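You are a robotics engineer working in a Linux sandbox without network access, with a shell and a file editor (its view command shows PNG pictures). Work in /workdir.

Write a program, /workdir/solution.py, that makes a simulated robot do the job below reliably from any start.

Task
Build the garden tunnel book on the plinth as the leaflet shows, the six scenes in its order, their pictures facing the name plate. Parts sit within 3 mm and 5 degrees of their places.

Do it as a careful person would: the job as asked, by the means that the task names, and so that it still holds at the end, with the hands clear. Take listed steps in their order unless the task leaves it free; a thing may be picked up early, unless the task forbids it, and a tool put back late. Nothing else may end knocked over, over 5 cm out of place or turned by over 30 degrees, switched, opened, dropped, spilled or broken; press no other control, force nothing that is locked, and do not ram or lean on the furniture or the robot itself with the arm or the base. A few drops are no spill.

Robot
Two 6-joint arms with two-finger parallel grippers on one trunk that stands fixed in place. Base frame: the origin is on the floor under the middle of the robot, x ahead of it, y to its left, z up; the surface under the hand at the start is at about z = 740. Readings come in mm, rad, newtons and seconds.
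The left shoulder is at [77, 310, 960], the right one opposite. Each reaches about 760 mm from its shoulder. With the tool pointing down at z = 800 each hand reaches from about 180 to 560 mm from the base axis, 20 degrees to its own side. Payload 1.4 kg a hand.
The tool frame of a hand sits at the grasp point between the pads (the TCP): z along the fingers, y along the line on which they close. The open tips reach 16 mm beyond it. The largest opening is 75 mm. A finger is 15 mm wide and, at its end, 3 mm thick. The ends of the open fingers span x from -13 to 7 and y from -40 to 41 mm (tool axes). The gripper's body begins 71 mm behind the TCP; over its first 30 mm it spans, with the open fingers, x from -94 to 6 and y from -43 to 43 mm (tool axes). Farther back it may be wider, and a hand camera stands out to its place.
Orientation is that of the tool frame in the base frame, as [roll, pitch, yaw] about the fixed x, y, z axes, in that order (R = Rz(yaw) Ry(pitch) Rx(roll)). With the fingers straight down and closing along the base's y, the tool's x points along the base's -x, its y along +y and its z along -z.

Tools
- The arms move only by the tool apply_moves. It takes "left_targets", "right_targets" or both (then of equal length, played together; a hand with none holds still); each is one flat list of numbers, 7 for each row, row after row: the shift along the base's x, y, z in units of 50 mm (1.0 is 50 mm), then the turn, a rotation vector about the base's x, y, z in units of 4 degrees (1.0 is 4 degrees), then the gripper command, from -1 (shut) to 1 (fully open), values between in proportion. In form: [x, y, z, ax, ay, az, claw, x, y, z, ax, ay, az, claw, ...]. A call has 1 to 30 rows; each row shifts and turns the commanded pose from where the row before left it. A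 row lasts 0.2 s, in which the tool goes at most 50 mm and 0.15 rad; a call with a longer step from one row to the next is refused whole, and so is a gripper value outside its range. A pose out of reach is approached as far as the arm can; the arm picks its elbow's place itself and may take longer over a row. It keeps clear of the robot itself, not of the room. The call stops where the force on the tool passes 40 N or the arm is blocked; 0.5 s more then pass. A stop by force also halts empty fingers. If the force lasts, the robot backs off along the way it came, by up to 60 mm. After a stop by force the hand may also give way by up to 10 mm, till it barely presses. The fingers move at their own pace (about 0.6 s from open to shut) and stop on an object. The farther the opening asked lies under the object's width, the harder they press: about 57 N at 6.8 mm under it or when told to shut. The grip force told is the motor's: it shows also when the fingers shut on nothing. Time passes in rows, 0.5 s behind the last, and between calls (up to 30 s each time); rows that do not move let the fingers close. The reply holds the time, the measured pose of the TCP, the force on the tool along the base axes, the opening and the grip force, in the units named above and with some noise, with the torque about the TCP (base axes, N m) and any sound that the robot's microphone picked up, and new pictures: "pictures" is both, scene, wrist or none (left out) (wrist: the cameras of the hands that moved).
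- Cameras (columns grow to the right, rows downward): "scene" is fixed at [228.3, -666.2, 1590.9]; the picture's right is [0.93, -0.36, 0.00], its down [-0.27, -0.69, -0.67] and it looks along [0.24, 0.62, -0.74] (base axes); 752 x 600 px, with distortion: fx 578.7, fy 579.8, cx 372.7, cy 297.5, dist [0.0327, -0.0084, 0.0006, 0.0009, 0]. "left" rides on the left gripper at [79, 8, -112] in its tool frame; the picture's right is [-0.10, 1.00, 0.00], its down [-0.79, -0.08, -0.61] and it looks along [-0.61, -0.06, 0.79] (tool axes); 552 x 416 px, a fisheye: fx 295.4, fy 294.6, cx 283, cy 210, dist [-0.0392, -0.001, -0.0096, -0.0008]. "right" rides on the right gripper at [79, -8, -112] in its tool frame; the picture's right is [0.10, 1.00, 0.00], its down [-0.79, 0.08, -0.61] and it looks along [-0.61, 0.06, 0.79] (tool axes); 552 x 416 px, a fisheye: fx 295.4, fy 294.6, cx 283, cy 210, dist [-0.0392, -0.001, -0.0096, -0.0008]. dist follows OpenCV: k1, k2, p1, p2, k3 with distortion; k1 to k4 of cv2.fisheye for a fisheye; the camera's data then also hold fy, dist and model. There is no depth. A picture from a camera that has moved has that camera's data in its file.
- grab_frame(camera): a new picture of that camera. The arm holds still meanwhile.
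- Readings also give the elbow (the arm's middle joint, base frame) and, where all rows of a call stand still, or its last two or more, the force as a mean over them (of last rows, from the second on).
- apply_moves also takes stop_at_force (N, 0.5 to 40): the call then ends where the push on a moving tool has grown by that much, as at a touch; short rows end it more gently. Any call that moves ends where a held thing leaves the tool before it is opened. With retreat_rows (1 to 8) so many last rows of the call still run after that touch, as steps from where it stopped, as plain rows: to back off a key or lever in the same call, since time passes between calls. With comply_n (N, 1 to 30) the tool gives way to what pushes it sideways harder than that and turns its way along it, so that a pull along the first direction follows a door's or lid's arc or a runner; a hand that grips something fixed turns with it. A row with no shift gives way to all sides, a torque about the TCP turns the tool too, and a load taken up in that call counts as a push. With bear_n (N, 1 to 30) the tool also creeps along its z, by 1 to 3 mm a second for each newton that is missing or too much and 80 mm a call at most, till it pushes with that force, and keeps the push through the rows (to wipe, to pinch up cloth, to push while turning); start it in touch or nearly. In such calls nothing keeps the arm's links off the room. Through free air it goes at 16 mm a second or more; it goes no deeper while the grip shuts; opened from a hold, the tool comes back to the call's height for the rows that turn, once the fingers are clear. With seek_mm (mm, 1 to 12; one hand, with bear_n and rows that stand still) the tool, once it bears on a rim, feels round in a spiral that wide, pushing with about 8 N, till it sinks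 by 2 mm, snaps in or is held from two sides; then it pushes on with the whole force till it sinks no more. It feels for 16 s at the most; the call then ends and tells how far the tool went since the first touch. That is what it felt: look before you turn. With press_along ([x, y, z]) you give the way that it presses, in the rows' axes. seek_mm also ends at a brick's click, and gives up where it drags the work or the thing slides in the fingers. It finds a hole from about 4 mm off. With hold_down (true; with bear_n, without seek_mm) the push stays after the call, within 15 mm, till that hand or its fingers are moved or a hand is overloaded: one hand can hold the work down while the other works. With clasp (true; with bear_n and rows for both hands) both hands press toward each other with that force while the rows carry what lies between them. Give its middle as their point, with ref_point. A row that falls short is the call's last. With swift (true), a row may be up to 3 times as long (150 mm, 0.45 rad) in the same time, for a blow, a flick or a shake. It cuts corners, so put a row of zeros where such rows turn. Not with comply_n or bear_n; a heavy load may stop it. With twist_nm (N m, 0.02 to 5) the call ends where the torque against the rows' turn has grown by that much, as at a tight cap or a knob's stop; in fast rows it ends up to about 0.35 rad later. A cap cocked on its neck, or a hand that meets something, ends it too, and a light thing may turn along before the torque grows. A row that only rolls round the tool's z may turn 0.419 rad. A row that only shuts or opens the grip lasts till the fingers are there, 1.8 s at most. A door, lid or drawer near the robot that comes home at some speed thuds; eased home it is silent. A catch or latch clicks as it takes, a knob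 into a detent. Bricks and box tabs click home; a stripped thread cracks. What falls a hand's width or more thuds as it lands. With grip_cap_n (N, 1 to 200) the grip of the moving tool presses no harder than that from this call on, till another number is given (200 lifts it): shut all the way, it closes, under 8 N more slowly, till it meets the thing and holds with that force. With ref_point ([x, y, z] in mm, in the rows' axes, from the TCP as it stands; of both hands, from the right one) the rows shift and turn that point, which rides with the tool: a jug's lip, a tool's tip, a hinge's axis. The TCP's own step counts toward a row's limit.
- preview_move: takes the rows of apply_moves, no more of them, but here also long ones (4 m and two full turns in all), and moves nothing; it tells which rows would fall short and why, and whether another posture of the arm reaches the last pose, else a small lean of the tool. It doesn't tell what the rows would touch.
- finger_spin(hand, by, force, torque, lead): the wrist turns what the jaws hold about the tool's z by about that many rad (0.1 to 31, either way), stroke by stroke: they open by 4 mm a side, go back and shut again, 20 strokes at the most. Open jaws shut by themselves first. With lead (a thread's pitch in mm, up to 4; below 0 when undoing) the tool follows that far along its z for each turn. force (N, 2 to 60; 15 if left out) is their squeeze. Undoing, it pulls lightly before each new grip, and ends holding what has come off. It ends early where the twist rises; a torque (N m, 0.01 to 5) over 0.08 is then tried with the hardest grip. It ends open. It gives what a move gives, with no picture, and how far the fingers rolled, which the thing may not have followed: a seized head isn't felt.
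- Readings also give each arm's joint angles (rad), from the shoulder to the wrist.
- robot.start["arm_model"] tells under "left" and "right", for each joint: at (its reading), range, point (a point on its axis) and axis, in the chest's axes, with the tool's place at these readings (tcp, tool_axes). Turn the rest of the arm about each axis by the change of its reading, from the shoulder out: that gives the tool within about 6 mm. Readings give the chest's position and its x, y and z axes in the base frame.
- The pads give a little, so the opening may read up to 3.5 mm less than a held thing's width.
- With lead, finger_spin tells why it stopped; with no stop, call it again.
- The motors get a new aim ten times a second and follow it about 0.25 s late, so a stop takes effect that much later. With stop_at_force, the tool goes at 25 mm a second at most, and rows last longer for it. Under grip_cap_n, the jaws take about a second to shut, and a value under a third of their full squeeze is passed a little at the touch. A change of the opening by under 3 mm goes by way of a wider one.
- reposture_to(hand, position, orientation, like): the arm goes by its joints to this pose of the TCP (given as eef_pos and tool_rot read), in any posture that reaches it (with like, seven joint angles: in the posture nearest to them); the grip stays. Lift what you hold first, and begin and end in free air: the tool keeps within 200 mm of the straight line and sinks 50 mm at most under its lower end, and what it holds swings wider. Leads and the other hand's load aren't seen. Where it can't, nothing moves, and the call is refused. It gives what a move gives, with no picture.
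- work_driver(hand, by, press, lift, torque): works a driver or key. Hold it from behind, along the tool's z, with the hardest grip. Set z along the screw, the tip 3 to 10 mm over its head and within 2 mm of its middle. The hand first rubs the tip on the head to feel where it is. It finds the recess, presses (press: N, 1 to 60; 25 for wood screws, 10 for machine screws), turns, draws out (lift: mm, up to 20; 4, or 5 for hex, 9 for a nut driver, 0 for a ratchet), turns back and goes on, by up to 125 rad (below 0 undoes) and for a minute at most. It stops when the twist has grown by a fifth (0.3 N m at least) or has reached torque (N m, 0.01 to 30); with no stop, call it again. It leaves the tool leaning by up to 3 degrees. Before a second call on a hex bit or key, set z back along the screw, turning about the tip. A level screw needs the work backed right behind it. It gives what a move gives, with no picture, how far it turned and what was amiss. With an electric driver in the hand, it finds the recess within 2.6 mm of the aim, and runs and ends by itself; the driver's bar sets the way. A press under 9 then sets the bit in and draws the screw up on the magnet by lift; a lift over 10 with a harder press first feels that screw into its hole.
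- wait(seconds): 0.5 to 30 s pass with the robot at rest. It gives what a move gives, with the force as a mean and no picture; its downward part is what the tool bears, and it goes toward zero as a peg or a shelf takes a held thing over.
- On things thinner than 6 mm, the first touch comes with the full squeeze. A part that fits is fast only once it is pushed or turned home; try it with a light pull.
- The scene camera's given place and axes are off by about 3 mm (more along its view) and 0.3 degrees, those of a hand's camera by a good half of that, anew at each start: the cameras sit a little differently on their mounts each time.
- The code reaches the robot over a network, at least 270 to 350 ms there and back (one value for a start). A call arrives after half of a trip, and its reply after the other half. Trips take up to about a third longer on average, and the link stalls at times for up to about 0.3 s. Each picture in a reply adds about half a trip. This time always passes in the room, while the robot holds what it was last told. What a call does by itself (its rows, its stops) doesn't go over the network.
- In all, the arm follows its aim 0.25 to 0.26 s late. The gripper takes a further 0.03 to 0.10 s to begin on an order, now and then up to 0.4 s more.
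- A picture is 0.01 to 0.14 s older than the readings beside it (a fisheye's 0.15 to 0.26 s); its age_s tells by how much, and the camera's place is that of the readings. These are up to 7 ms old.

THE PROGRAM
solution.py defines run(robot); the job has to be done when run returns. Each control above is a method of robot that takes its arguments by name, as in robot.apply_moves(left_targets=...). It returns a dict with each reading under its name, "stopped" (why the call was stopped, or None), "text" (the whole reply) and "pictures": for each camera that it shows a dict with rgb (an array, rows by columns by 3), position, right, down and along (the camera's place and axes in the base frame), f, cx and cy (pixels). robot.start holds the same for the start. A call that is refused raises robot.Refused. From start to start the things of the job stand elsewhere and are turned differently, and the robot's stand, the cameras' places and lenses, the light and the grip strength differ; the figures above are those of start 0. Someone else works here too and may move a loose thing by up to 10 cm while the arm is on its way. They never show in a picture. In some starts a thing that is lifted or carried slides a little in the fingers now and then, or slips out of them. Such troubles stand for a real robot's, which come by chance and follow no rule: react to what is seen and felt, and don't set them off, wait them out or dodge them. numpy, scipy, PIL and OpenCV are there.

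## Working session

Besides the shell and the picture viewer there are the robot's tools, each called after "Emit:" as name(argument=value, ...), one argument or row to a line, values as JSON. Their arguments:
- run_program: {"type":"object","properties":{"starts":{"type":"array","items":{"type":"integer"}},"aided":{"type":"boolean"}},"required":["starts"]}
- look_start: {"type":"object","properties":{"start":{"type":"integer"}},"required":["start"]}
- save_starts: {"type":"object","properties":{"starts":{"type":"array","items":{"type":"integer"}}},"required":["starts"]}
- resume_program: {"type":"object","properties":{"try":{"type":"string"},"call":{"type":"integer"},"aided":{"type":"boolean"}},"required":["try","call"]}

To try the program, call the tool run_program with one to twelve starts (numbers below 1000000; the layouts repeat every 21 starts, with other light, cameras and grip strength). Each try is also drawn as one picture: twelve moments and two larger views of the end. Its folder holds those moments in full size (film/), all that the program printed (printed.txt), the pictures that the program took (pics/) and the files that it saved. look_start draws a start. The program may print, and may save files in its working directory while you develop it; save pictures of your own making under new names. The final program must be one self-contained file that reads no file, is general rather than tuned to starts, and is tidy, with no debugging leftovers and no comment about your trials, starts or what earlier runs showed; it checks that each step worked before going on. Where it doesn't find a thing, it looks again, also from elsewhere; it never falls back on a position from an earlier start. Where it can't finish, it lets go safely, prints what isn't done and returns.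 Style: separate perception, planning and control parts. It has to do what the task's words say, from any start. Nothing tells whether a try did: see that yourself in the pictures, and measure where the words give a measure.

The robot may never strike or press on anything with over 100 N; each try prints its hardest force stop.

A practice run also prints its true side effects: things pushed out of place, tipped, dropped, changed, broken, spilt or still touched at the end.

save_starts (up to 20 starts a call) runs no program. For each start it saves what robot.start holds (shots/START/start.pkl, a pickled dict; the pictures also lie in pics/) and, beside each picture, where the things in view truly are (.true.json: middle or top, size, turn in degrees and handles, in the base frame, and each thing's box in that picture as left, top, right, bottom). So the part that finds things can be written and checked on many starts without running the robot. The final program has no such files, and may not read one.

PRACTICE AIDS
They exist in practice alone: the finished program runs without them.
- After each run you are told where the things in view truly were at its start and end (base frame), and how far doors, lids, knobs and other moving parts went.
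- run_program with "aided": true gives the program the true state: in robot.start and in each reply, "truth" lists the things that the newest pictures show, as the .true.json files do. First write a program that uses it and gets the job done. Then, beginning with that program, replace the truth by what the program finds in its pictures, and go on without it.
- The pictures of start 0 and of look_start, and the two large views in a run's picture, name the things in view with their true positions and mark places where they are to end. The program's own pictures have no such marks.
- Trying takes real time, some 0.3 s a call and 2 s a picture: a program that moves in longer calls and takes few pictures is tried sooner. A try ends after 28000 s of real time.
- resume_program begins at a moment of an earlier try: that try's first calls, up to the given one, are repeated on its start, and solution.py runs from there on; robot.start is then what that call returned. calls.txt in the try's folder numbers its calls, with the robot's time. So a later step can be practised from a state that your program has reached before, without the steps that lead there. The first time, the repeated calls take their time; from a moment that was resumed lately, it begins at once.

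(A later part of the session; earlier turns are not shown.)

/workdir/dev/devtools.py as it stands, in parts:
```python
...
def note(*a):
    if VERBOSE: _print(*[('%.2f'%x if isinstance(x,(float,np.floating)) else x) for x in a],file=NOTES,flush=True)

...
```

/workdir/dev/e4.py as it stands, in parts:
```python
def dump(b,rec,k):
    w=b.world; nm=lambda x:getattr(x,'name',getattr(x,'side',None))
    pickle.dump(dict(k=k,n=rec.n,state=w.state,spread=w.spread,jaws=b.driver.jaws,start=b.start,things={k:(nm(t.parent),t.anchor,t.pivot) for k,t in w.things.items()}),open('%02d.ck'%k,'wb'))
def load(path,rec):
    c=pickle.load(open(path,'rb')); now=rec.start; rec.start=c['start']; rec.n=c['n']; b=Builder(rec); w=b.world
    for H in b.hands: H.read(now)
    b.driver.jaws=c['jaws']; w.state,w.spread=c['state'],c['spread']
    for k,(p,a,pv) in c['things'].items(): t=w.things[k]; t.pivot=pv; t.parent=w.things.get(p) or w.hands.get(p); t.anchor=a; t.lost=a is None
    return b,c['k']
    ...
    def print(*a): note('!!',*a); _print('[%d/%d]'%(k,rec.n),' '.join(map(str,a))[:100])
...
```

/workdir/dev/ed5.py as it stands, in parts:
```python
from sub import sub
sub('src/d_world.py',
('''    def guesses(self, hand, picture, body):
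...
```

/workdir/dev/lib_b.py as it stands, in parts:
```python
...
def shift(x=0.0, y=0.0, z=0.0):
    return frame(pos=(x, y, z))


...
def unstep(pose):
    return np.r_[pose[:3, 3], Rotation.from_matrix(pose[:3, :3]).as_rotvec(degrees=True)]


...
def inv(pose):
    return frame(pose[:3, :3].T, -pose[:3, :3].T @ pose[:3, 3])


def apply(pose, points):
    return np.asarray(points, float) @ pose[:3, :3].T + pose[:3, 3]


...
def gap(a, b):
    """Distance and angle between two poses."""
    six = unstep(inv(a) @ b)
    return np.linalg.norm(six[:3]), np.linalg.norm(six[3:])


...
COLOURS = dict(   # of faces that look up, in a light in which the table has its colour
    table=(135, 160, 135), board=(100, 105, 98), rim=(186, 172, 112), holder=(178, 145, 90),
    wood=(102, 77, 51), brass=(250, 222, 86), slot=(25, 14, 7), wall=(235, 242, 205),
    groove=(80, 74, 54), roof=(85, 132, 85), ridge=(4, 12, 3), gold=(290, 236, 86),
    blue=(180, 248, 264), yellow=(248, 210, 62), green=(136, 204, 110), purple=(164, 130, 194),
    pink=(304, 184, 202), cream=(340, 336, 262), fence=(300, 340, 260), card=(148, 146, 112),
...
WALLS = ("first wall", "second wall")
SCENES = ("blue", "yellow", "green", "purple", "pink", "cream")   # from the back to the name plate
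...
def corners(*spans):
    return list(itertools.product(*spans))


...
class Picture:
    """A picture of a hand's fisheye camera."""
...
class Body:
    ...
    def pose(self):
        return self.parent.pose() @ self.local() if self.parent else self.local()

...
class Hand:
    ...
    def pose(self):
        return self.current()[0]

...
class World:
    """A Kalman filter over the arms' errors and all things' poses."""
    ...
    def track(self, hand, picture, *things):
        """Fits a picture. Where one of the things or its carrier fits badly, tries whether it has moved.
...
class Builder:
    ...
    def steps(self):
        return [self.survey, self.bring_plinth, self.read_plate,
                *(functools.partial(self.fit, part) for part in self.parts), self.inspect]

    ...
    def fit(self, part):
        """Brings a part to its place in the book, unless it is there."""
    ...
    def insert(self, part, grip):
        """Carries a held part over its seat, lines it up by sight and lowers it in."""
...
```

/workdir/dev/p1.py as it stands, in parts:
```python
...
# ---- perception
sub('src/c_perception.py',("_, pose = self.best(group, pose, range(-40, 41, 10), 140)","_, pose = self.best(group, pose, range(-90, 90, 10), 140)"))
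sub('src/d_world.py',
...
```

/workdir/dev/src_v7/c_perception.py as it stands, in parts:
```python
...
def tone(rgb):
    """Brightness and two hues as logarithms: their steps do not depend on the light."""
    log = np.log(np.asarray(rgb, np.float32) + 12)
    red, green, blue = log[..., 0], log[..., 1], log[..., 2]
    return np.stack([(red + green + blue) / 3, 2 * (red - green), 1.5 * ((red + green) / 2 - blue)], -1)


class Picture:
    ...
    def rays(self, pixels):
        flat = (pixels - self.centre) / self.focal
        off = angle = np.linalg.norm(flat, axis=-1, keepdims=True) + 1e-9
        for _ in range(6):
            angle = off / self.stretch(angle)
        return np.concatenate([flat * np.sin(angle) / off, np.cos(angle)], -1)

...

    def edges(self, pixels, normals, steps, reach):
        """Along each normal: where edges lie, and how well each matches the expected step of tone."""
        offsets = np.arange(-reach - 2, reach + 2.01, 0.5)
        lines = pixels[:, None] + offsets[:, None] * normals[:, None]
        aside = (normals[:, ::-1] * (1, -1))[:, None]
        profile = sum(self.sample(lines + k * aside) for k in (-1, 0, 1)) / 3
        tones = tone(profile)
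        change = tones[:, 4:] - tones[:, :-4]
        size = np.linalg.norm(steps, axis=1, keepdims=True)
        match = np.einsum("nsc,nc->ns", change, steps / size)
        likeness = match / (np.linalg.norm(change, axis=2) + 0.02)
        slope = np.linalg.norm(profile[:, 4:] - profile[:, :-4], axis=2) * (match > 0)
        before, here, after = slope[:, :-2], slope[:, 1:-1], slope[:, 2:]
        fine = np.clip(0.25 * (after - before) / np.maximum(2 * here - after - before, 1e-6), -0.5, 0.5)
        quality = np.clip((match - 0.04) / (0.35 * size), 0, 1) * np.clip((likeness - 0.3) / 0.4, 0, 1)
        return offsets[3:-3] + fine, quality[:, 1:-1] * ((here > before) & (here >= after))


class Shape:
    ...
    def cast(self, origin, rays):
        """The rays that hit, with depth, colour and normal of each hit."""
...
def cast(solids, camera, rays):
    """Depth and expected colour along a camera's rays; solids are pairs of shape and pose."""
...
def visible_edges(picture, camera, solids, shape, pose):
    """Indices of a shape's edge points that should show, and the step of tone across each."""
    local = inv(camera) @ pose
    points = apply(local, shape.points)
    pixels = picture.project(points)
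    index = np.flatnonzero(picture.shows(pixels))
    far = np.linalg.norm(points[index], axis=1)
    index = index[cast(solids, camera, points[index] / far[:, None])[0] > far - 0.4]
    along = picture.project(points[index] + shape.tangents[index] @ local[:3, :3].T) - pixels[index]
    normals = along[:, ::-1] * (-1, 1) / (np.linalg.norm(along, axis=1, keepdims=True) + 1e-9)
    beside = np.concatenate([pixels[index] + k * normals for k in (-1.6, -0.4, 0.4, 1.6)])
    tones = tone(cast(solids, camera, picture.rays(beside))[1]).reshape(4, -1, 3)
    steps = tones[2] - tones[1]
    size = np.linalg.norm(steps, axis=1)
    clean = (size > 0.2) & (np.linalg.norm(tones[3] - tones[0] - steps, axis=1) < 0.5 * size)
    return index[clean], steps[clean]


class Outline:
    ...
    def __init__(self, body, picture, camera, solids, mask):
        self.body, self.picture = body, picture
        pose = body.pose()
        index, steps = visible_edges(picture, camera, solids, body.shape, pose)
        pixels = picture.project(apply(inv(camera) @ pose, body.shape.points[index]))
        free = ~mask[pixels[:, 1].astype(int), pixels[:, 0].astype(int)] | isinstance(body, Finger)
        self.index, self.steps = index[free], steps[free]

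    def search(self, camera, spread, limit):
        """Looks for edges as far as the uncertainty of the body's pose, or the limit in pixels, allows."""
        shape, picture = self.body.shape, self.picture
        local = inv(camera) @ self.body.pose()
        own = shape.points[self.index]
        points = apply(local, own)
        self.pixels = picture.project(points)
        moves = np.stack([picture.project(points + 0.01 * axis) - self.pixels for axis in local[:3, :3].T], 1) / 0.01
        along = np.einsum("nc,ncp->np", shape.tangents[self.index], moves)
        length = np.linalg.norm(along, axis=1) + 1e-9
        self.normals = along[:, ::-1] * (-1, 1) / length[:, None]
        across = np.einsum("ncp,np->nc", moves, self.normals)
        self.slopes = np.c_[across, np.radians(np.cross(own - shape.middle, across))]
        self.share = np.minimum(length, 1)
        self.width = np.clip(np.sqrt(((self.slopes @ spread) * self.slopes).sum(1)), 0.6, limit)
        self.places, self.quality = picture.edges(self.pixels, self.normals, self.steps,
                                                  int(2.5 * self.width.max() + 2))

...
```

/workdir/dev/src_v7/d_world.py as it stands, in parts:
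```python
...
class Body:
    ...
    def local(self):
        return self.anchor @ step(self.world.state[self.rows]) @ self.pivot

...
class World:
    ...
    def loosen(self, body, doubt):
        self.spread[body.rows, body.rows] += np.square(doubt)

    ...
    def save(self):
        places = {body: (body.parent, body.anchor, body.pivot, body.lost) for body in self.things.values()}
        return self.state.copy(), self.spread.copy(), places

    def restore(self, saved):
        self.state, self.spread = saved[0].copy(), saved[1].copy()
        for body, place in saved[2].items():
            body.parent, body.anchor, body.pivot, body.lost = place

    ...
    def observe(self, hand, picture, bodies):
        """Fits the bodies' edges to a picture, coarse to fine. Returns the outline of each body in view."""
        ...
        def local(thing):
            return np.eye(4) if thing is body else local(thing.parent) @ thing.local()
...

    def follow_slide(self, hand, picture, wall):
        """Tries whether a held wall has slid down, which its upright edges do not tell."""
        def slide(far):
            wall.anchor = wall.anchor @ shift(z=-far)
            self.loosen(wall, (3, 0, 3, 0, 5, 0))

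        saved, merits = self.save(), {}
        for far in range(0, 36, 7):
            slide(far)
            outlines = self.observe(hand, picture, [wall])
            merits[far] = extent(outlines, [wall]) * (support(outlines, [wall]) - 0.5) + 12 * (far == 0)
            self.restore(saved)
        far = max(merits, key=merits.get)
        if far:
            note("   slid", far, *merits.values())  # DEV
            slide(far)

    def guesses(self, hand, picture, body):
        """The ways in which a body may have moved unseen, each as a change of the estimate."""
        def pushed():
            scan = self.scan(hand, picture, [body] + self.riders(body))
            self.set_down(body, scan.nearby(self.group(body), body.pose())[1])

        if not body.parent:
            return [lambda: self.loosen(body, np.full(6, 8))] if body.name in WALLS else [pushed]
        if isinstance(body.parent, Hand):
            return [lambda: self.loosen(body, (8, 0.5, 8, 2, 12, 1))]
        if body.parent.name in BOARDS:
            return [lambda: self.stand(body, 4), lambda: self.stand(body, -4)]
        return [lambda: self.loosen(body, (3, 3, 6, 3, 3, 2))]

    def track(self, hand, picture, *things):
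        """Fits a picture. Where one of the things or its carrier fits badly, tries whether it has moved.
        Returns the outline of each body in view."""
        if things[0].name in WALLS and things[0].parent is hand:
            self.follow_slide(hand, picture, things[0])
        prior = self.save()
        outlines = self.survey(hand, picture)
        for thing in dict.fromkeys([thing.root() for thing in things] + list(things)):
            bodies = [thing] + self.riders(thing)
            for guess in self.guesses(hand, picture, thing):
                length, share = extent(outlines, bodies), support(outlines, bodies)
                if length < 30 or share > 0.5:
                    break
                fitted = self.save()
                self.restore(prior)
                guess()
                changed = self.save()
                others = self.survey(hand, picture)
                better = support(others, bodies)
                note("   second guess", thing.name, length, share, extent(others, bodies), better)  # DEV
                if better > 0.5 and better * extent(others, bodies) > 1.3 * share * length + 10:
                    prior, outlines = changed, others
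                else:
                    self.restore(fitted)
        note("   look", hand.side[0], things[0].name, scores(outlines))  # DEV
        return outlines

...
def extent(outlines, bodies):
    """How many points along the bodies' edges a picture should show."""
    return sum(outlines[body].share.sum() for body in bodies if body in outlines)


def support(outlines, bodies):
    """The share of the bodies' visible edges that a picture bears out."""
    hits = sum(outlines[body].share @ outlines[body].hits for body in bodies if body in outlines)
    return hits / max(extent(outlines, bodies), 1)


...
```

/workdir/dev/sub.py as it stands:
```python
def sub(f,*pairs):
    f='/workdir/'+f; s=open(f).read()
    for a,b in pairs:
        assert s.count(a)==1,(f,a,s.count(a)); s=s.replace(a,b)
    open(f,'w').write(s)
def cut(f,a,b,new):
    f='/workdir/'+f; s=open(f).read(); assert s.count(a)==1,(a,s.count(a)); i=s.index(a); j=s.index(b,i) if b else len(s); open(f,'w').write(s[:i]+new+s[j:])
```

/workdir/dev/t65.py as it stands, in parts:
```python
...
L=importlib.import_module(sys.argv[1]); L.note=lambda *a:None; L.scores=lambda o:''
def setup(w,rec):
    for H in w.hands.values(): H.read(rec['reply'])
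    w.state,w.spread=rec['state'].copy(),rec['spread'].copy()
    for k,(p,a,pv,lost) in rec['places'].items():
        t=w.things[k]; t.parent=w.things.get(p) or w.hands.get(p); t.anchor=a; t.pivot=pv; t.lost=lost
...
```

View /workdir/dev/v/m1.png

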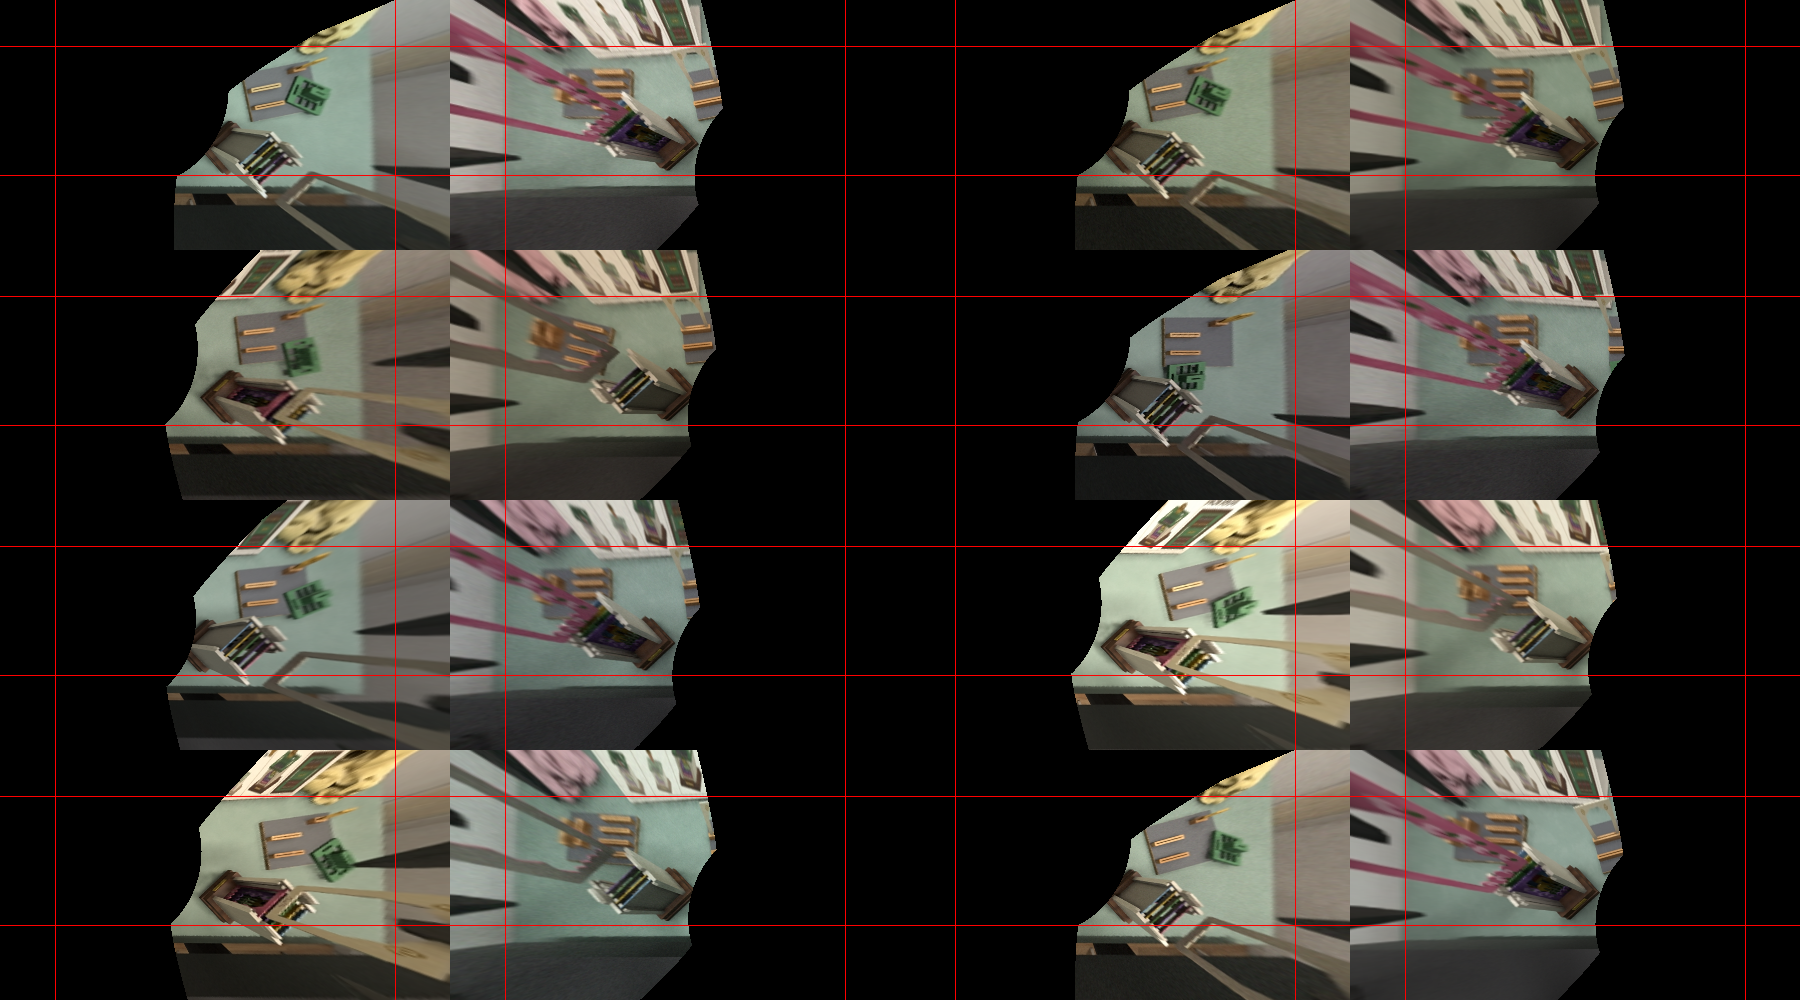

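```bash
cd /workdir; cat > dev/ed7.py <<'EOF'
from sub import *
sub('src/c_perception.py',
('''    def edges(self, pixels, normals, steps, reach):
        """Along each normal: where edges lie, and how well each matches the expected step of tone."""
''','''    def edges(self, pixels, normals, steps, blind, reach):
        """Along each normal: where edges lie, and how well each matches the expected step of tone.
        Any step will do for a blind edge, behind which nothing is known."""
'''),
('''        match = np.einsum("nsc,nc->ns", change, steps / size)
        likeness = match / (np.linalg.norm(change, axis=2) + 0.02)
''','''        strength = np.linalg.norm(change, axis=2)
        match = np.where(blind[:, None], strength, np.einsum("nsc,nc->ns", change, steps / size))
        likeness = match / (strength + 0.02)
'''),
('''    """Indices of a shape's edge points that should show, and the step of tone across each."""
''','''    """Indices of a shape's edge points that should show, the step of tone across each, and which are blind."""
'''),
('''    tones = tone(cast(solids, camera, picture.rays(beside))[1]).reshape(4, -1, 3)
''','''    rays = picture.rays(beside)
    depth, colours = cast(solids, camera, rays)
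    x, y, z = apply(camera, rays * depth[:, None]).T
    blind = ((colours == COLOURS["table"]).all(1) & ((x < 170) | (x > 715) | (np.abs(y) > 530))).reshape(4, -1).any(0)
    tones = tone(colours).reshape(4, -1, 3)
'''),
('''    return index[clean], steps[clean]
''','''    return index[clean], steps[clean], blind[clean]
'''),
('''        index, steps = visible_edges(''','''        index, steps, blind = visible_edges('''),
('''        self.index, self.steps = index[free], steps[free]
''','''        self.index, self.steps, self.blind = index[free], steps[free], blind[free]
'''),
('''picture.edges(self.pixels, self.normals, self.steps,
''','''picture.edges(self.pixels, self.normals, self.steps, self.blind,
'''))
EOF
python dev/ed7.py && python dev/build.py; (python dev/t65.py lib 037_start154 034_start91 034_start141 034_start136 > /tmp/c1.txt 2>&1 &  python dev/t65.py lib 034_start140 034_start84 034_start88 034_start114 > /tmp/d1.txt 2>&1; wait); cat /tmp/c1.txt /tmp/d1.txt
```

```text
037_start154 blue   r   0.0   0.0 (124/99) | -8.4  -0.0 (123/51) | -0.1  -0.0 (125/99) |  0.2   0.1 (124/100) |  0.4   0.1 (122/98)
037_start154 yellow r  -0.0   0.0 (207/90) | -0.3  -0.0 (208/90) | -0.2  -0.0 (205/90) |  0.2   0.0 (204/90) |  0.4   0.1 (200/88)
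037_start154 green  r  -0.0   0.0 (227/80) | -0.3  -0.1 (223/78) | -0.2  -0.0 (224/79) |  0.2   0.0 (229/80) | 11.7  -0.0 (239/51)
037_start154 purple l  -0.0  -0.0 ( 82/85) |  0.1  -0.1 ( 82/84) | -0.0   0.5 ( 84/81) |  0.5  -0.3 ( 85/85) |  0.9  -0.6 ( 85/83)
037_start154 pink   r  -0.0   0.0 (183/86) | -0.3  -0.1 (186/86) | -0.2  -0.0 (186/85) |  0.2   0.0 (189/84) |  0.4   0.1 (188/86)
037_start154 cream  l  -4.8   1.3 (153/80) | -0.5   0.0 (149/85) | -0.2   0.0 (149/82) | -0.5  -0.0 (153/91) | -0.4  -0.0 (153/91)
034_start91 blue   r   0.0   0.0 (129/96) | -0.3  -0.1 (130/95) | -0.2  -0.0 (129/96) |  0.2   0.1 (130/96) |  0.4   0.1 (132/93)
034_start91 yellow r   0.0  -0.0 (193/89) | -0.2  -0.1 (197/88) | -0.1  -0.1 (195/88) |  0.1   0.1 (194/88) |  0.0   0.0 (194/89)
034_start91 green  r  -0.1  -0.2 (195/60) |  1.4  -0.2 (196/76) |  0.4  -0.3 (175/71) |  0.3   0.3 (174/64) |  1.2  -0.4 (217/76)
034_start91 purple l  -0.0   0.0 ( 86/92) | -0.7   0.5 ( 85/93) | -0.3   0.2 ( 84/95) |  0.4  -0.2 ( 84/92) |  0.6  -0.5 ( 83/86)
034_start91 pink   r  -0.0   0.0 (191/89) | -0.3  -0.1 (188/89) | -0.2  -0.0 (188/89) |  0.3   0.0 (194/90) |  0.4   0.1 (198/89)
034_start91 cream  l  -1.0   0.8 (155/74) |  0.6  -0.9 (151/81) |  0.8  -0.9 (150/82) |  0.8   0.0 (156/72) |  0.3   0.0 (154/84)
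034_start141 blue   r   0.0   0.0 ( 63/74) | -0.3   0.1 ( 63/73) | -0.7   0.2 ( 63/74) |  0.6  -0.2 ( 64/76) |  0.1   0.0 ( 65/74)
034_start141 yellow r   0.0  -0.0 (130/75) |-11.3  -0.0 (122/58) | -0.3   0.1 (134/78) |  0.1  -0.0 (133/77) |  0.3  -0.1 (133/78)
034_start141 green  r  -0.0   0.0 (326/91) |-11.0  -0.0 (273/66) | -0.0   0.0 (325/92) |  0.0   0.0 (324/91) | 11.0   0.0 (288/65)
034_start141 purple l  -0.1   0.0 (138/84) | -0.6  -0.1 (138/85) | -0.3  -0.1 (135/86) |  0.0  -0.4 (148/82) | -0.1  -0.1 (134/85)
034_start141 pink   r  -0.0   0.0 (134/91) | -0.4   0.1 (135/91) | -0.2   0.1 (133/92) |  0.2  -0.1 (131/91) |  8.2   0.0 (131/51)
034_start141 cream  l   0.0   0.0 (140/84) | -0.4  -0.2 (145/80) | -0.2  -0.1 (140/86) |  0.3   0.1 (140/86) |  0.0  -0.1 (141/85)
034_start136 blue   r  -0.0   0.0 (126/94) | -0.4  -0.1 (129/86) | -0.2  -0.0 (128/88) |  0.2   0.0 (126/95) |  0.3   0.0 (124/96)
034_start136 yellow r   0.0  -0.0 (200/90) | -0.2  -0.1 (203/90) | -0.2  -0.1 (203/89) |  0.2   0.0 (204/89) |  0.3   0.1 (203/89)
034_start136 green  r  -0.0  -0.0 (226/77) | -0.2   0.1 (240/78) | -0.1   0.1 (240/78) |  0.2   0.1 (236/80) |  0.3   0.1 (240/82)
034_start136 purple l  -0.0   0.0 (104/97) | -0.6   0.4 ( 99/96) | -0.3   0.2 ( 99/96) |  0.4  -0.1 (102/97) | -0.1   0.1 (100/96)
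034_start136 pink   r   0.0   0.0 (194/87) | -0.2  -0.1 (199/87) | -0.2  -0.0 (195/86) |  0.2   0.0 (195/89) |  0.3   0.1 (195/89)
034_start136 cream  l  -0.1   0.0 (208/85) | -0.1   0.1 (209/85) | -0.1   0.0 (206/85) |  0.1  -0.0 (205/86) |  0.1  -0.1 (208/85)
034_start140 blue   r  -0.1  -0.0 (104/97) | -0.3  -0.1 (104/96) | -0.1  -0.0 (104/96) |  0.2   0.1 (101/97) |  0.3   0.0 (127/97)
034_start140 yellow r   0.0   0.0 (203/87) |  0.2   0.2 (204/89) | -0.2   0.1 (203/87) |  0.3   0.1 (205/87) |  0.5   0.1 (204/88)
034_start140 green  r  -0.0   0.0 (216/75) |  0.1   0.0 (214/75) | -0.1  -0.0 (213/75) |  0.2   0.0 (216/75) |  0.3   0.1 (215/75)
034_start140 purple l   0.0   0.0 (157/69) | -1.0   0.6 (161/68) | -0.6   0.3 (161/68) |  0.6  -0.3 (151/68) |  0.9  -0.6 (147/68)
034_start140 pink   r  -0.0   0.0 (205/89) | -0.4  -0.1 (206/86) | -0.2  -0.0 (204/87) |  0.4   0.1 (203/88) | 11.9  -0.1 (209/52)
034_start140 cream  l   0.3  -0.0 (122/88) | -0.6   0.1 (122/85) | -0.3   0.1 (122/88) |  0.4  -0.1 (131/91) | -0.2   0.1 (116/90)
034_start84 blue   r  -0.0   0.0 ( 91/86) | -7.1   0.0 ( 92/54) | -4.7   0.0 ( 92/53) |  0.6  -0.1 ( 91/87) |  6.1  -0.0 ( 93/54)
034_start84 yellow r  -0.0   0.1 (258/73) | -0.0   0.0 (259/73) | -0.1  -0.0 (260/73) |  0.1   0.0 (258/73) |  0.1   0.0 (260/73)
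034_start84 green  r   0.0   0.0 (312/81) |-11.1   0.0 (269/55) | -0.0   0.0 (310/82) |  0.0  -0.0 (312/82) | 10.9   0.0 (309/52)
034_start84 purple l  -0.0  -0.0 (143/92) |  0.1   0.1 (143/92) | -0.2  -0.1 (147/92) |  0.3   0.1 (145/92) |  0.5   0.1 (148/91)
034_start84 pink   r  -0.0   0.0 (138/89) | -7.6  -0.0 (137/50) | -0.2   0.0 (136/90) |  0.2  -0.1 (139/89) |  6.5   0.0 (136/52)
034_start84 cream  l   0.1   0.1 (146/88) |  0.5   0.3 (141/86) |  0.3   0.1 (146/87) |  0.0  -0.0 (144/89) | -0.1  -0.1 (147/88)
034_start88 blue   r  -0.0  -0.0 ( 80/84) |  0.1  -0.3 ( 83/85) |  0.6   1.4 ( 80/57) |  0.4  -0.1 ( 82/83) |  0.2  -0.3 ( 83/84)
034_start88 yellow r   0.0   0.0 (256/74) | -0.1   0.0 (257/75) | -0.1   0.0 (257/75) |  0.1  -0.0 (257/75) |  0.0  -0.0 (257/75)
034_start88 green  r   0.0  -0.0 (291/81) |-11.0   0.0 (249/51) | -0.1   0.0 (294/82) |  0.0  -0.0 (297/81) | 11.0   0.0 (290/51)
034_start88 purple l   0.0   0.0 (116/96) | -0.6  -0.2 (121/93) | -0.3  -0.1 (129/91) |  0.3   0.2 (115/96) | -0.0  -0.2 (115/96)
034_start88 pink   r  -0.0   0.0 (141/92) | -7.4   0.0 (144/52) | -0.2   0.1 (140/92) |  0.2  -0.1 (139/92) |  0.3  -0.1 (139/92)
034_start88 cream  l   0.1  -0.1 (144/85) | -0.3  -0.1 (143/85) | -0.2   0.0 (144/84) |  0.2   0.1 (130/88) |  0.3   0.1 (120/72)
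034_start114 blue   r  -0.0   0.0 (106/97) | -0.4  -0.2 (107/96) | -0.3  -0.1 (107/96) |  0.2   0.1 (103/98) |  0.4   0.1 ( 99/99)
034_start114 yellow r   0.1   0.0 (196/85) |  0.5   0.0 (218/91) | -0.9   0.6 (196/76) | -0.6   0.5 (194/78) | -0.5   0.3 (193/80)
034_start114 green  r   0.1   0.1 (221/66) | -0.3  -0.1 (230/67) | -0.2  -0.1 (230/67) |  0.1  -0.0 (224/67) | 11.9   0.2 (220/39)
034_start114 purple l  -0.3   0.2 (145/92) | -0.4   0.1 (145/90) | -0.2   0.1 (145/93) |  0.2  -0.0 (144/92) |  8.0   0.1 (141/54)
034_start114 pink   r  -0.1  -0.0 (168/88) | -0.5  -0.0 (171/85) | -0.3  -0.0 (170/85) |  0.3   0.0 (168/88) |  0.1   0.0 (167/88)
034_start114 cream  l   1.3  -1.3 ( 99/89) |-17.2   7.3 (155/42) | -0.0  -0.0 ( 98/89) |  0.0   0.0 ( 99/88) | -1.8   5.4 (153/41)
```

```bash
cd /workdir; cat > dev/ed8.py <<'EOF'
from sub import *
cut('src/d_world.py','    def follow_slide(','    def guesses(','''    def follow_slide(self, hand, picture, part):
        """Tries whether a held part has slid so far that a plain fit would mistake its edges:
        a wall slides down along its upright edges, and a scene's bars look alike."""
        def slide(x, z):
            part.anchor = part.anchor @ shift(x, 0, z)
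            self.loosen(part, (3, 0, 3, 0, 5, 0))

        saved, merits = self.save(), {}
        for way in corners((0,), range(0, -36, -7)) if part.name in WALLS else corners((0, -9, 9), (0,)):
            slide(*way)
            outlines = self.observe(hand, picture, [part])
            merits[way] = extent(outlines, [part]) * (support(outlines, [part]) - 0.5) + 12 * (not any(way))
            self.restore(saved)
        way = max(merits, key=merits.get)
        if any(way):
            note("   slid", way, *merits.values())  # DEV
            slide(*way)

''')
sub('src/d_world.py',('''        if things[0].name in WALLS and things[0].parent is hand:
''','''        if isinstance(things[0].parent, Hand) and things[0].name in (WALLS if things[0].parent is hand else SCENES):
'''))
EOF
python dev/ed8.py && python dev/build.py; (python dev/t65.py lib 037_start154 034_start91 034_start141 034_start136 034_start64 > /tmp/c1.txt 2>&1 &  python dev/t65.py lib 034_start140 034_start84 034_start88 034_start114 034_start123 > /tmp/d1.txt 2>&1; wait); cat /tmp/c1.txt /tmp/d1.txt
```

```text
037_start154 blue   r   0.0   0.0 (124/99) | -8.4  -0.0 (123/51) | -0.1  -0.0 (125/99) |  0.2   0.1 (124/100) |  0.4   0.1 (122/98)
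037_start154 yellow r  -0.0   0.0 (207/90) | -0.3  -0.0 (208/90) | -0.2  -0.0 (205/90) |  0.2   0.0 (204/90) |  0.4   0.1 (200/88)
037_start154 green  r  -0.0   0.0 (227/80) | -0.3  -0.1 (223/78) | -0.2  -0.0 (224/79) |  0.2   0.0 (229/80) | -0.0   0.0 (224/80)
037_start154 purple l  -0.0  -0.0 ( 82/85) |  0.3  -0.2 ( 83/86) | -0.0   0.5 ( 84/81) |  0.5  -0.3 ( 85/85) |  0.9  -0.6 ( 85/83)
037_start154 pink   r  -0.0   0.0 (183/86) | -0.3  -0.1 (186/86) | -0.2  -0.0 (186/85) |  0.2   0.0 (189/84) |  0.4   0.1 (188/86)
037_start154 cream  l  -4.8   1.3 (153/80) | -0.5   0.0 (149/85) | -0.2   0.0 (149/82) | -0.5  -0.0 (153/91) | -0.2  -0.0 (154/81)
034_start91 blue   r   0.0   0.0 (129/96) | -0.3  -0.1 (130/95) | -0.2  -0.0 (129/96) |  0.2   0.1 (130/96) |  0.4   0.1 (132/93)
034_start91 yellow r   0.0  -0.0 (193/89) | -0.2  -0.1 (197/88) | -0.1  -0.1 (195/88) |  0.1   0.1 (194/88) | -0.1  -0.0 (193/88)
034_start91 green  r  -0.1  -0.2 (195/60) |  1.4  -0.2 (196/76) |  0.4  -0.3 (175/71) |  0.3   0.3 (174/64) |  1.2  -0.4 (217/76)
034_start91 purple l  -0.0   0.0 ( 86/92) | -0.7   0.5 ( 85/93) | -0.3   0.2 ( 84/95) |  0.4  -0.2 ( 84/92) |  0.6  -0.5 ( 83/86)
034_start91 pink   r  -0.0   0.0 (191/89) | -0.3  -0.1 (188/89) | -0.2  -0.0 (188/89) |  0.3   0.0 (194/90) |  0.4   0.1 (198/89)
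034_start91 cream  l  -1.0   0.8 (155/74) |  0.6  -0.9 (151/81) |  0.8  -0.9 (150/82) |  0.8   0.0 (156/72) | -0.1  -0.0 (150/76)
034_start141 blue   r   0.0   0.0 ( 63/74) | -0.3   0.1 ( 63/73) | -0.7   0.2 ( 63/74) |  0.6  -0.2 ( 64/76) |  0.1   0.0 ( 65/74)
034_start141 yellow r   0.0  -0.0 (130/75) |  0.1  -0.0 (131/76) |  0.1   0.0 (131/77) |  0.1  -0.0 (133/77) |  0.3  -0.1 (133/78)
034_start141 green  r  -0.0   0.0 (326/91) |-11.0  -0.0 (273/66) | -0.0   0.0 (325/92) |  0.0   0.0 (324/91) | -0.0  -0.0 (324/91)
034_start141 purple l  -0.1   0.0 (138/84) | -0.6  -0.1 (138/85) | -0.3  -0.1 (135/86) |  0.0  -0.4 (148/82) | -0.1  -0.1 (134/85)
034_start141 pink   r  -0.0   0.0 (134/91) | -0.4   0.1 (135/91) | -0.2   0.1 (133/92) |  0.2  -0.1 (131/91) |  8.2   0.0 (131/51)
034_start141 cream  l   0.0   0.0 (140/84) | -0.4  -0.2 (145/80) | -0.2  -0.1 (140/86) |  0.3   0.1 (140/86) |  0.0  -0.1 (141/85)
034_start136 blue   r  -0.0   0.0 (126/94) | -0.4  -0.1 (129/86) | -0.2  -0.0 (128/88) |  0.2   0.0 (126/95) |  0.3   0.0 (124/96)
034_start136 yellow r   0.0  -0.0 (200/90) | -0.2  -0.1 (203/90) | -0.2  -0.1 (203/89) |  0.2   0.0 (204/89) |  0.3   0.1 (203/89)
034_start136 green  r  -0.0  -0.0 (226/77) | -0.2   0.1 (240/78) | -0.1   0.1 (240/78) |  0.2   0.1 (236/80) | -0.1  -0.0 (226/78)
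034_start136 purple l  -0.0   0.0 (104/97) | -0.6   0.4 ( 99/96) | -0.3   0.2 ( 99/96) |  0.4  -0.1 (102/97) | -0.1   0.1 (100/96)
034_start136 pink   r   0.0   0.0 (194/87) | -0.2  -0.1 (199/87) | -0.2  -0.0 (195/86) |  0.2   0.0 (195/89) |  0.3   0.1 (195/89)
034_start136 cream  l  -0.1   0.0 (208/85) | -0.1   0.1 (209/85) | -0.1   0.0 (206/85) |  0.1  -0.0 (205/86) |  0.1  -0.1 (208/85)
034_start64 blue   r  -0.0  -0.0 (123/98) | -0.4  -0.1 (126/95) | -0.2  -0.1 (124/97) |  0.2   0.1 (126/97) |  0.4   0.1 (125/98)
034_start64 yellow r  -0.0   0.0 (197/77) | -0.5  -0.2 (194/77) | -0.4  -0.1 (197/79) |  0.3   0.1 (197/78) |  0.6   0.2 (192/79)
034_start64 green  r   0.8  -1.2 (204/69) | -0.7   0.2 (210/65) | -0.0   0.0 (206/68) | -0.3  -0.2 (225/70) | -1.0   0.8 (189/57)
034_start64 purple l  -0.0   0.0 ( 84/93) | -0.0  -0.0 ( 83/95) | -0.5   0.3 ( 82/94) |  0.5  -0.3 ( 80/93) |  0.8  -0.5 ( 82/90)
034_start64 pink   r   0.1   0.2 (179/88) | -0.6  -0.1 (179/82) | -0.3  -0.1 (181/87) |  0.4   0.0 (179/86) |  0.8  -0.0 (179/85)
034_start64 cream  l   0.5  -0.2 (105/97) |  0.1  -0.1 (105/97) | -0.3   0.1 (106/88) |  0.4  -0.1 (105/98) |  0.1   0.1 (110/71)
034_start140 blue   r  -0.1  -0.0 (104/97) | -0.3  -0.1 (104/96) | -0.1  -0.0 (104/96) |  0.2   0.1 (101/97) |  0.3   0.0 (127/97)
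034_start140 yellow r   0.0   0.0 (203/87) |  0.1   0.1 (205/87) | -0.2   0.1 (203/87) |  0.3   0.1 (205/87) |  0.5   0.1 (204/88)
034_start140 green  r  -0.0   0.0 (216/75) |  0.1   0.0 (214/75) | -0.1  -0.0 (213/75) |  0.2   0.0 (216/75) |  0.3   0.1 (215/75)
034_start140 purple l   0.0   0.0 (157/69) | -1.0   0.6 (161/68) | -0.6   0.3 (161/68) |  0.6  -0.3 (151/68) |  0.9  -0.6 (147/68)
034_start140 pink   r  -0.0   0.0 (205/89) | -0.4  -0.1 (206/86) | -0.2  -0.0 (204/87) |  0.4   0.1 (203/88) | -0.1   0.0 (206/88)
034_start140 cream  l   0.3  -0.0 (122/88) | -0.6   0.1 (122/85) | -0.3   0.1 (122/88) |  0.4  -0.1 (131/91) | -0.2   0.1 (116/90)
034_start84 blue   r  -0.0   0.0 ( 91/86) |  0.2  -0.1 ( 91/87) | -4.7   0.0 ( 92/53) |  0.6  -0.1 ( 91/87) |  6.1  -0.0 ( 93/54)
034_start84 yellow r  -0.0   0.1 (258/73) | -0.0   0.0 (259/73) | -0.1  -0.0 (260/73) |  0.1   0.0 (258/73) |  0.1   0.0 (260/73)
034_start84 green  r   0.0   0.0 (312/81) |  0.0  -0.0 (313/81) | -0.0   0.0 (310/82) |  0.0  -0.0 (312/82) | -0.0  -0.0 (313/81)
034_start84 purple l  -0.0  -0.0 (143/92) |  0.2   0.1 (147/90) | -0.2  -0.1 (147/92) |  0.3   0.1 (145/92) |  0.5   0.1 (148/91)
034_start84 pink   r  -0.0   0.0 (138/89) |  0.0   0.0 (137/91) | -0.2   0.0 (136/90) |  0.2  -0.1 (139/89) |  6.5   0.0 (136/52)
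034_start84 cream  l   0.1   0.1 (146/88) |  0.3   0.2 (142/86) |  0.3   0.1 (146/87) |  0.0  -0.0 (144/89) | -0.1  -0.1 (147/88)
034_start88 blue   r  -0.0  -0.0 ( 80/84) |  0.1  -0.3 ( 83/85) |  0.6   1.4 ( 80/57) |  0.4  -0.1 ( 82/83) |  0.2  -0.3 ( 83/84)
034_start88 yellow r   0.0   0.0 (256/74) | -0.1   0.0 (257/75) | -0.1   0.0 (257/75) |  0.1  -0.0 (257/75) | -0.0  -0.0 (259/74)
034_start88 green  r   0.0  -0.0 (291/81) |  0.0   0.0 (295/81) | -0.1   0.0 (294/82) |  0.0  -0.0 (297/81) | -0.0   0.0 (292/81)
034_start88 purple l   0.0   0.0 (116/96) | -0.6  -0.2 (121/93) | -0.3  -0.1 (129/91) |  0.3   0.2 (115/96) | -0.0  -0.2 (115/96)
034_start88 pink   r  -0.0   0.0 (141/92) |  0.0  -0.0 (142/91) | -0.2   0.1 (140/92) |  0.2  -0.1 (139/92) |  0.3  -0.1 (139/92)
034_start88 cream  l   0.1  -0.1 (144/85) | -0.3  -0.1 (143/85) | -0.2   0.0 (144/84) |  0.2   0.1 (130/88) |  0.3   0.1 (120/72)
034_start114 blue   r  -0.0   0.0 (106/97) | -0.4  -0.2 (107/96) | -0.3  -0.1 (107/96) |  0.2   0.1 (103/98) |  0.4   0.1 ( 99/99)
034_start114 yellow r   0.1   0.0 (196/85) |  0.5   0.0 (218/91) | -0.9   0.6 (196/76) | -0.6   0.5 (194/78) | -0.5   0.3 (193/80)
034_start114 green  r   0.1   0.1 (221/66) | -0.3  -0.1 (230/67) | -0.2  -0.1 (230/67) |  0.1  -0.0 (224/67) | -0.1  -0.2 (220/65)
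034_start114 purple l  -0.3   0.2 (145/92) | -0.4   0.1 (145/90) | -0.2   0.1 (145/93) |  0.2  -0.0 (144/92) |  8.0   0.1 (141/54)
034_start114 pink   r  -0.1  -0.0 (168/88) | -0.5  -0.0 (171/85) | -0.3  -0.0 (170/85) |  0.3   0.0 (168/88) | -0.1  -0.0 (167/88)
034_start114 cream  l   1.3  -1.3 ( 99/89) | -0.2   0.4 (109/85) | -0.0   0.4 (113/87) |  0.0   0.0 ( 99/88) | -0.3   0.4 (103/85)
034_start123 blue   r  -0.0  -0.0 (125/99) | -0.3  -0.1 (131/98) | -0.2  -0.0 (129/98) |  0.2   0.1 (122/99) |  6.5   0.1 (117/57)
034_start123 yellow r  -0.0   0.0 (217/89) |  0.2   0.1 (223/91) | -0.1  -0.0 (219/89) |  0.2   0.0 (216/89) |  0.3   0.1 (220/89)
034_start123 green  r  -0.0   0.0 (211/79) | -0.2  -0.1 (217/80) | -0.1  -0.0 (217/80) |  0.1   0.0 (212/77) | -0.0   0.0 (215/79)
034_start123 purple l   0.2   0.1 (121/87) | -0.4   0.1 (123/87) | -0.2   0.1 (123/87) |  0.2  -0.1 (116/88) | -0.3   0.1 (129/89)
034_start123 pink   r   0.0  -0.0 (195/93) | -0.4  -0.1 (194/92) | -0.3  -0.0 (192/92) |  0.2   0.0 (196/93) |  0.4   0.1 (197/93)
034_start123 cream  l   0.2   0.0 (143/95) | -0.6   0.1 (141/94) | -0.3   0.1 (135/95) |  0.3  -0.1 (152/93) | -0.1   0.0 (143/94)
```

```bash
cd /workdir; cat > dev/ed9.py <<'EOF'
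from sub import *
cut('src/d_world.py','    def follow_slide(','    def guesses(','''    def follow_slide(self, hand, picture, part):
        """Tries whether a held part has slid so far that a plain fit would mistake its edges:
        a wall slides down along its upright edges, and a scene's bars look alike."""
        def slide(motion):
            part.anchor = motion @ part.anchor
            self.loosen(part, (3, 0, 3, 0, 5, 0))

        saved, before, fits = self.save(), part.local(), []
        for x, z in corners((0,), range(0, -36, -7)) if part.name in WALLS else corners((0, -9, 9), (0,)):
            slide(shift(*part.anchor[:3, :3] @ (x, 0, z)))
            outlines = self.observe(hand, picture, [part])
            fits.append((extent(outlines, [part]) * (support(outlines, [part]) - 0.5) + 12 * (x == z), part.local()))
            self.restore(saved)
        _, after = max(fits, key=lambda fit: fit[0])
        if gap(before, after)[0] > 3:
            note("   slid", unstep(inv(before) @ after), *(fit[0] for fit in fits))  # DEV
            slide(after @ inv(before))

''')
EOF
python dev/ed9.py && python dev/build.py; (python dev/t65.py lib 037_start154 034_start91 034_start141 034_start136 034_start64 > /tmp/c1.txt 2>&1 &  python dev/t65.py lib 034_start140 034_start84 034_start88 034_start114 034_start123 > /tmp/d1.txt 2>&1; wait); cat /tmp/c1.txt /tmp/d1.txt | python -c "
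import sys,re
n=0
for l in sys.stdin:
    v=re.findall(r'(-?\d+\.\d) +(-?\d+\.\d) \( ?(\d+)/ ?(\d+)\)',l); n+=1
    if not v or any(abs(float(a))>1 or abs(float(b))>1 or int(d)<65 for a,b,c,d in v): print(l,end='')
print(n)"
```

```text
037_start154 cream  l  -5.5   1.1 (153/86) | -0.2   0.1 (149/85) |  0.1   0.0 (149/82) |  0.0  -0.0 (153/85) | -0.0   0.0 (153/86)
034_start91 green  r  -0.1  -0.2 (195/60) |  1.0   0.0 (180/73) |  0.7  -0.6 (192/70) |  0.3   0.1 (202/63) |  0.3   0.2 (200/60)
034_start64 green  r  -0.3  -1.7 (200/62) | -0.1  -0.0 (194/61) | -0.0  -0.0 (199/62) |  0.0   0.0 (198/62) |  0.0   0.1 (204/63)
034_start114 cream  l   1.1  -1.1 (100/85) |  0.0  -0.0 (100/85) |  0.0   0.0 (100/85) |  0.0   0.0 (101/86) | -0.0   0.0 (100/85)
60
```

```bash
cd /workdir; cat > dev/t67.py <<'EOF'
# runs every recorded look with the present code
import sys,pickle,time,numpy as np
sys.path.insert(0,'/workdir/dev'); out=sys.argv.pop(1); sys.argv[1:1]=['lib']
from t65 import *
S=[]
for f in sys.argv[2:]:
    start,R=pickle.load(open('/workdir/runs/%s/looks.pkl'%f,'rb')); w=L.World(start)
    for rec in R:
        setup(w,rec); part=w.things[rec['things'][0]]; t=time.process_time()
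        o=w.track(w.hands[rec['side']],L.Picture(rec['data']),*[w.things[k] for k in rec['things']])
        S.append(dict(run=f,i=rec['i'],tag=rec['tag'],name=part.name,parent=rec['parent'],side=rec['side'],e=L.unstep(L.inv(rec['after'])@part.local()),t=time.process_time()-t,
            sc={b.name:(L.extent(o,[b]),L.support(o,[b])) for b in o},z=(L.inv(w.things['plinth'].pose())@part.pose())[2,3]))
pickle.dump(S,open(out,'wb'))
EOF
(python dev/t67.py /tmp/s1.pkl 037_start154 034_start91 034_start141 034_start136 034_start64 > /tmp/c1.txt 2>&1 &  python dev/t67.py /tmp/s2.pkl 034_start140 034_start84 034_start88 034_start114 034_start123 > /tmp/d1.txt 2>&1; wait); cat /tmp/c1.txt /tmp/d1.txt
```

```text
Still running in the background as job /tmp/bash_jobs.1000/754d77717f70 (pid 12758).
```

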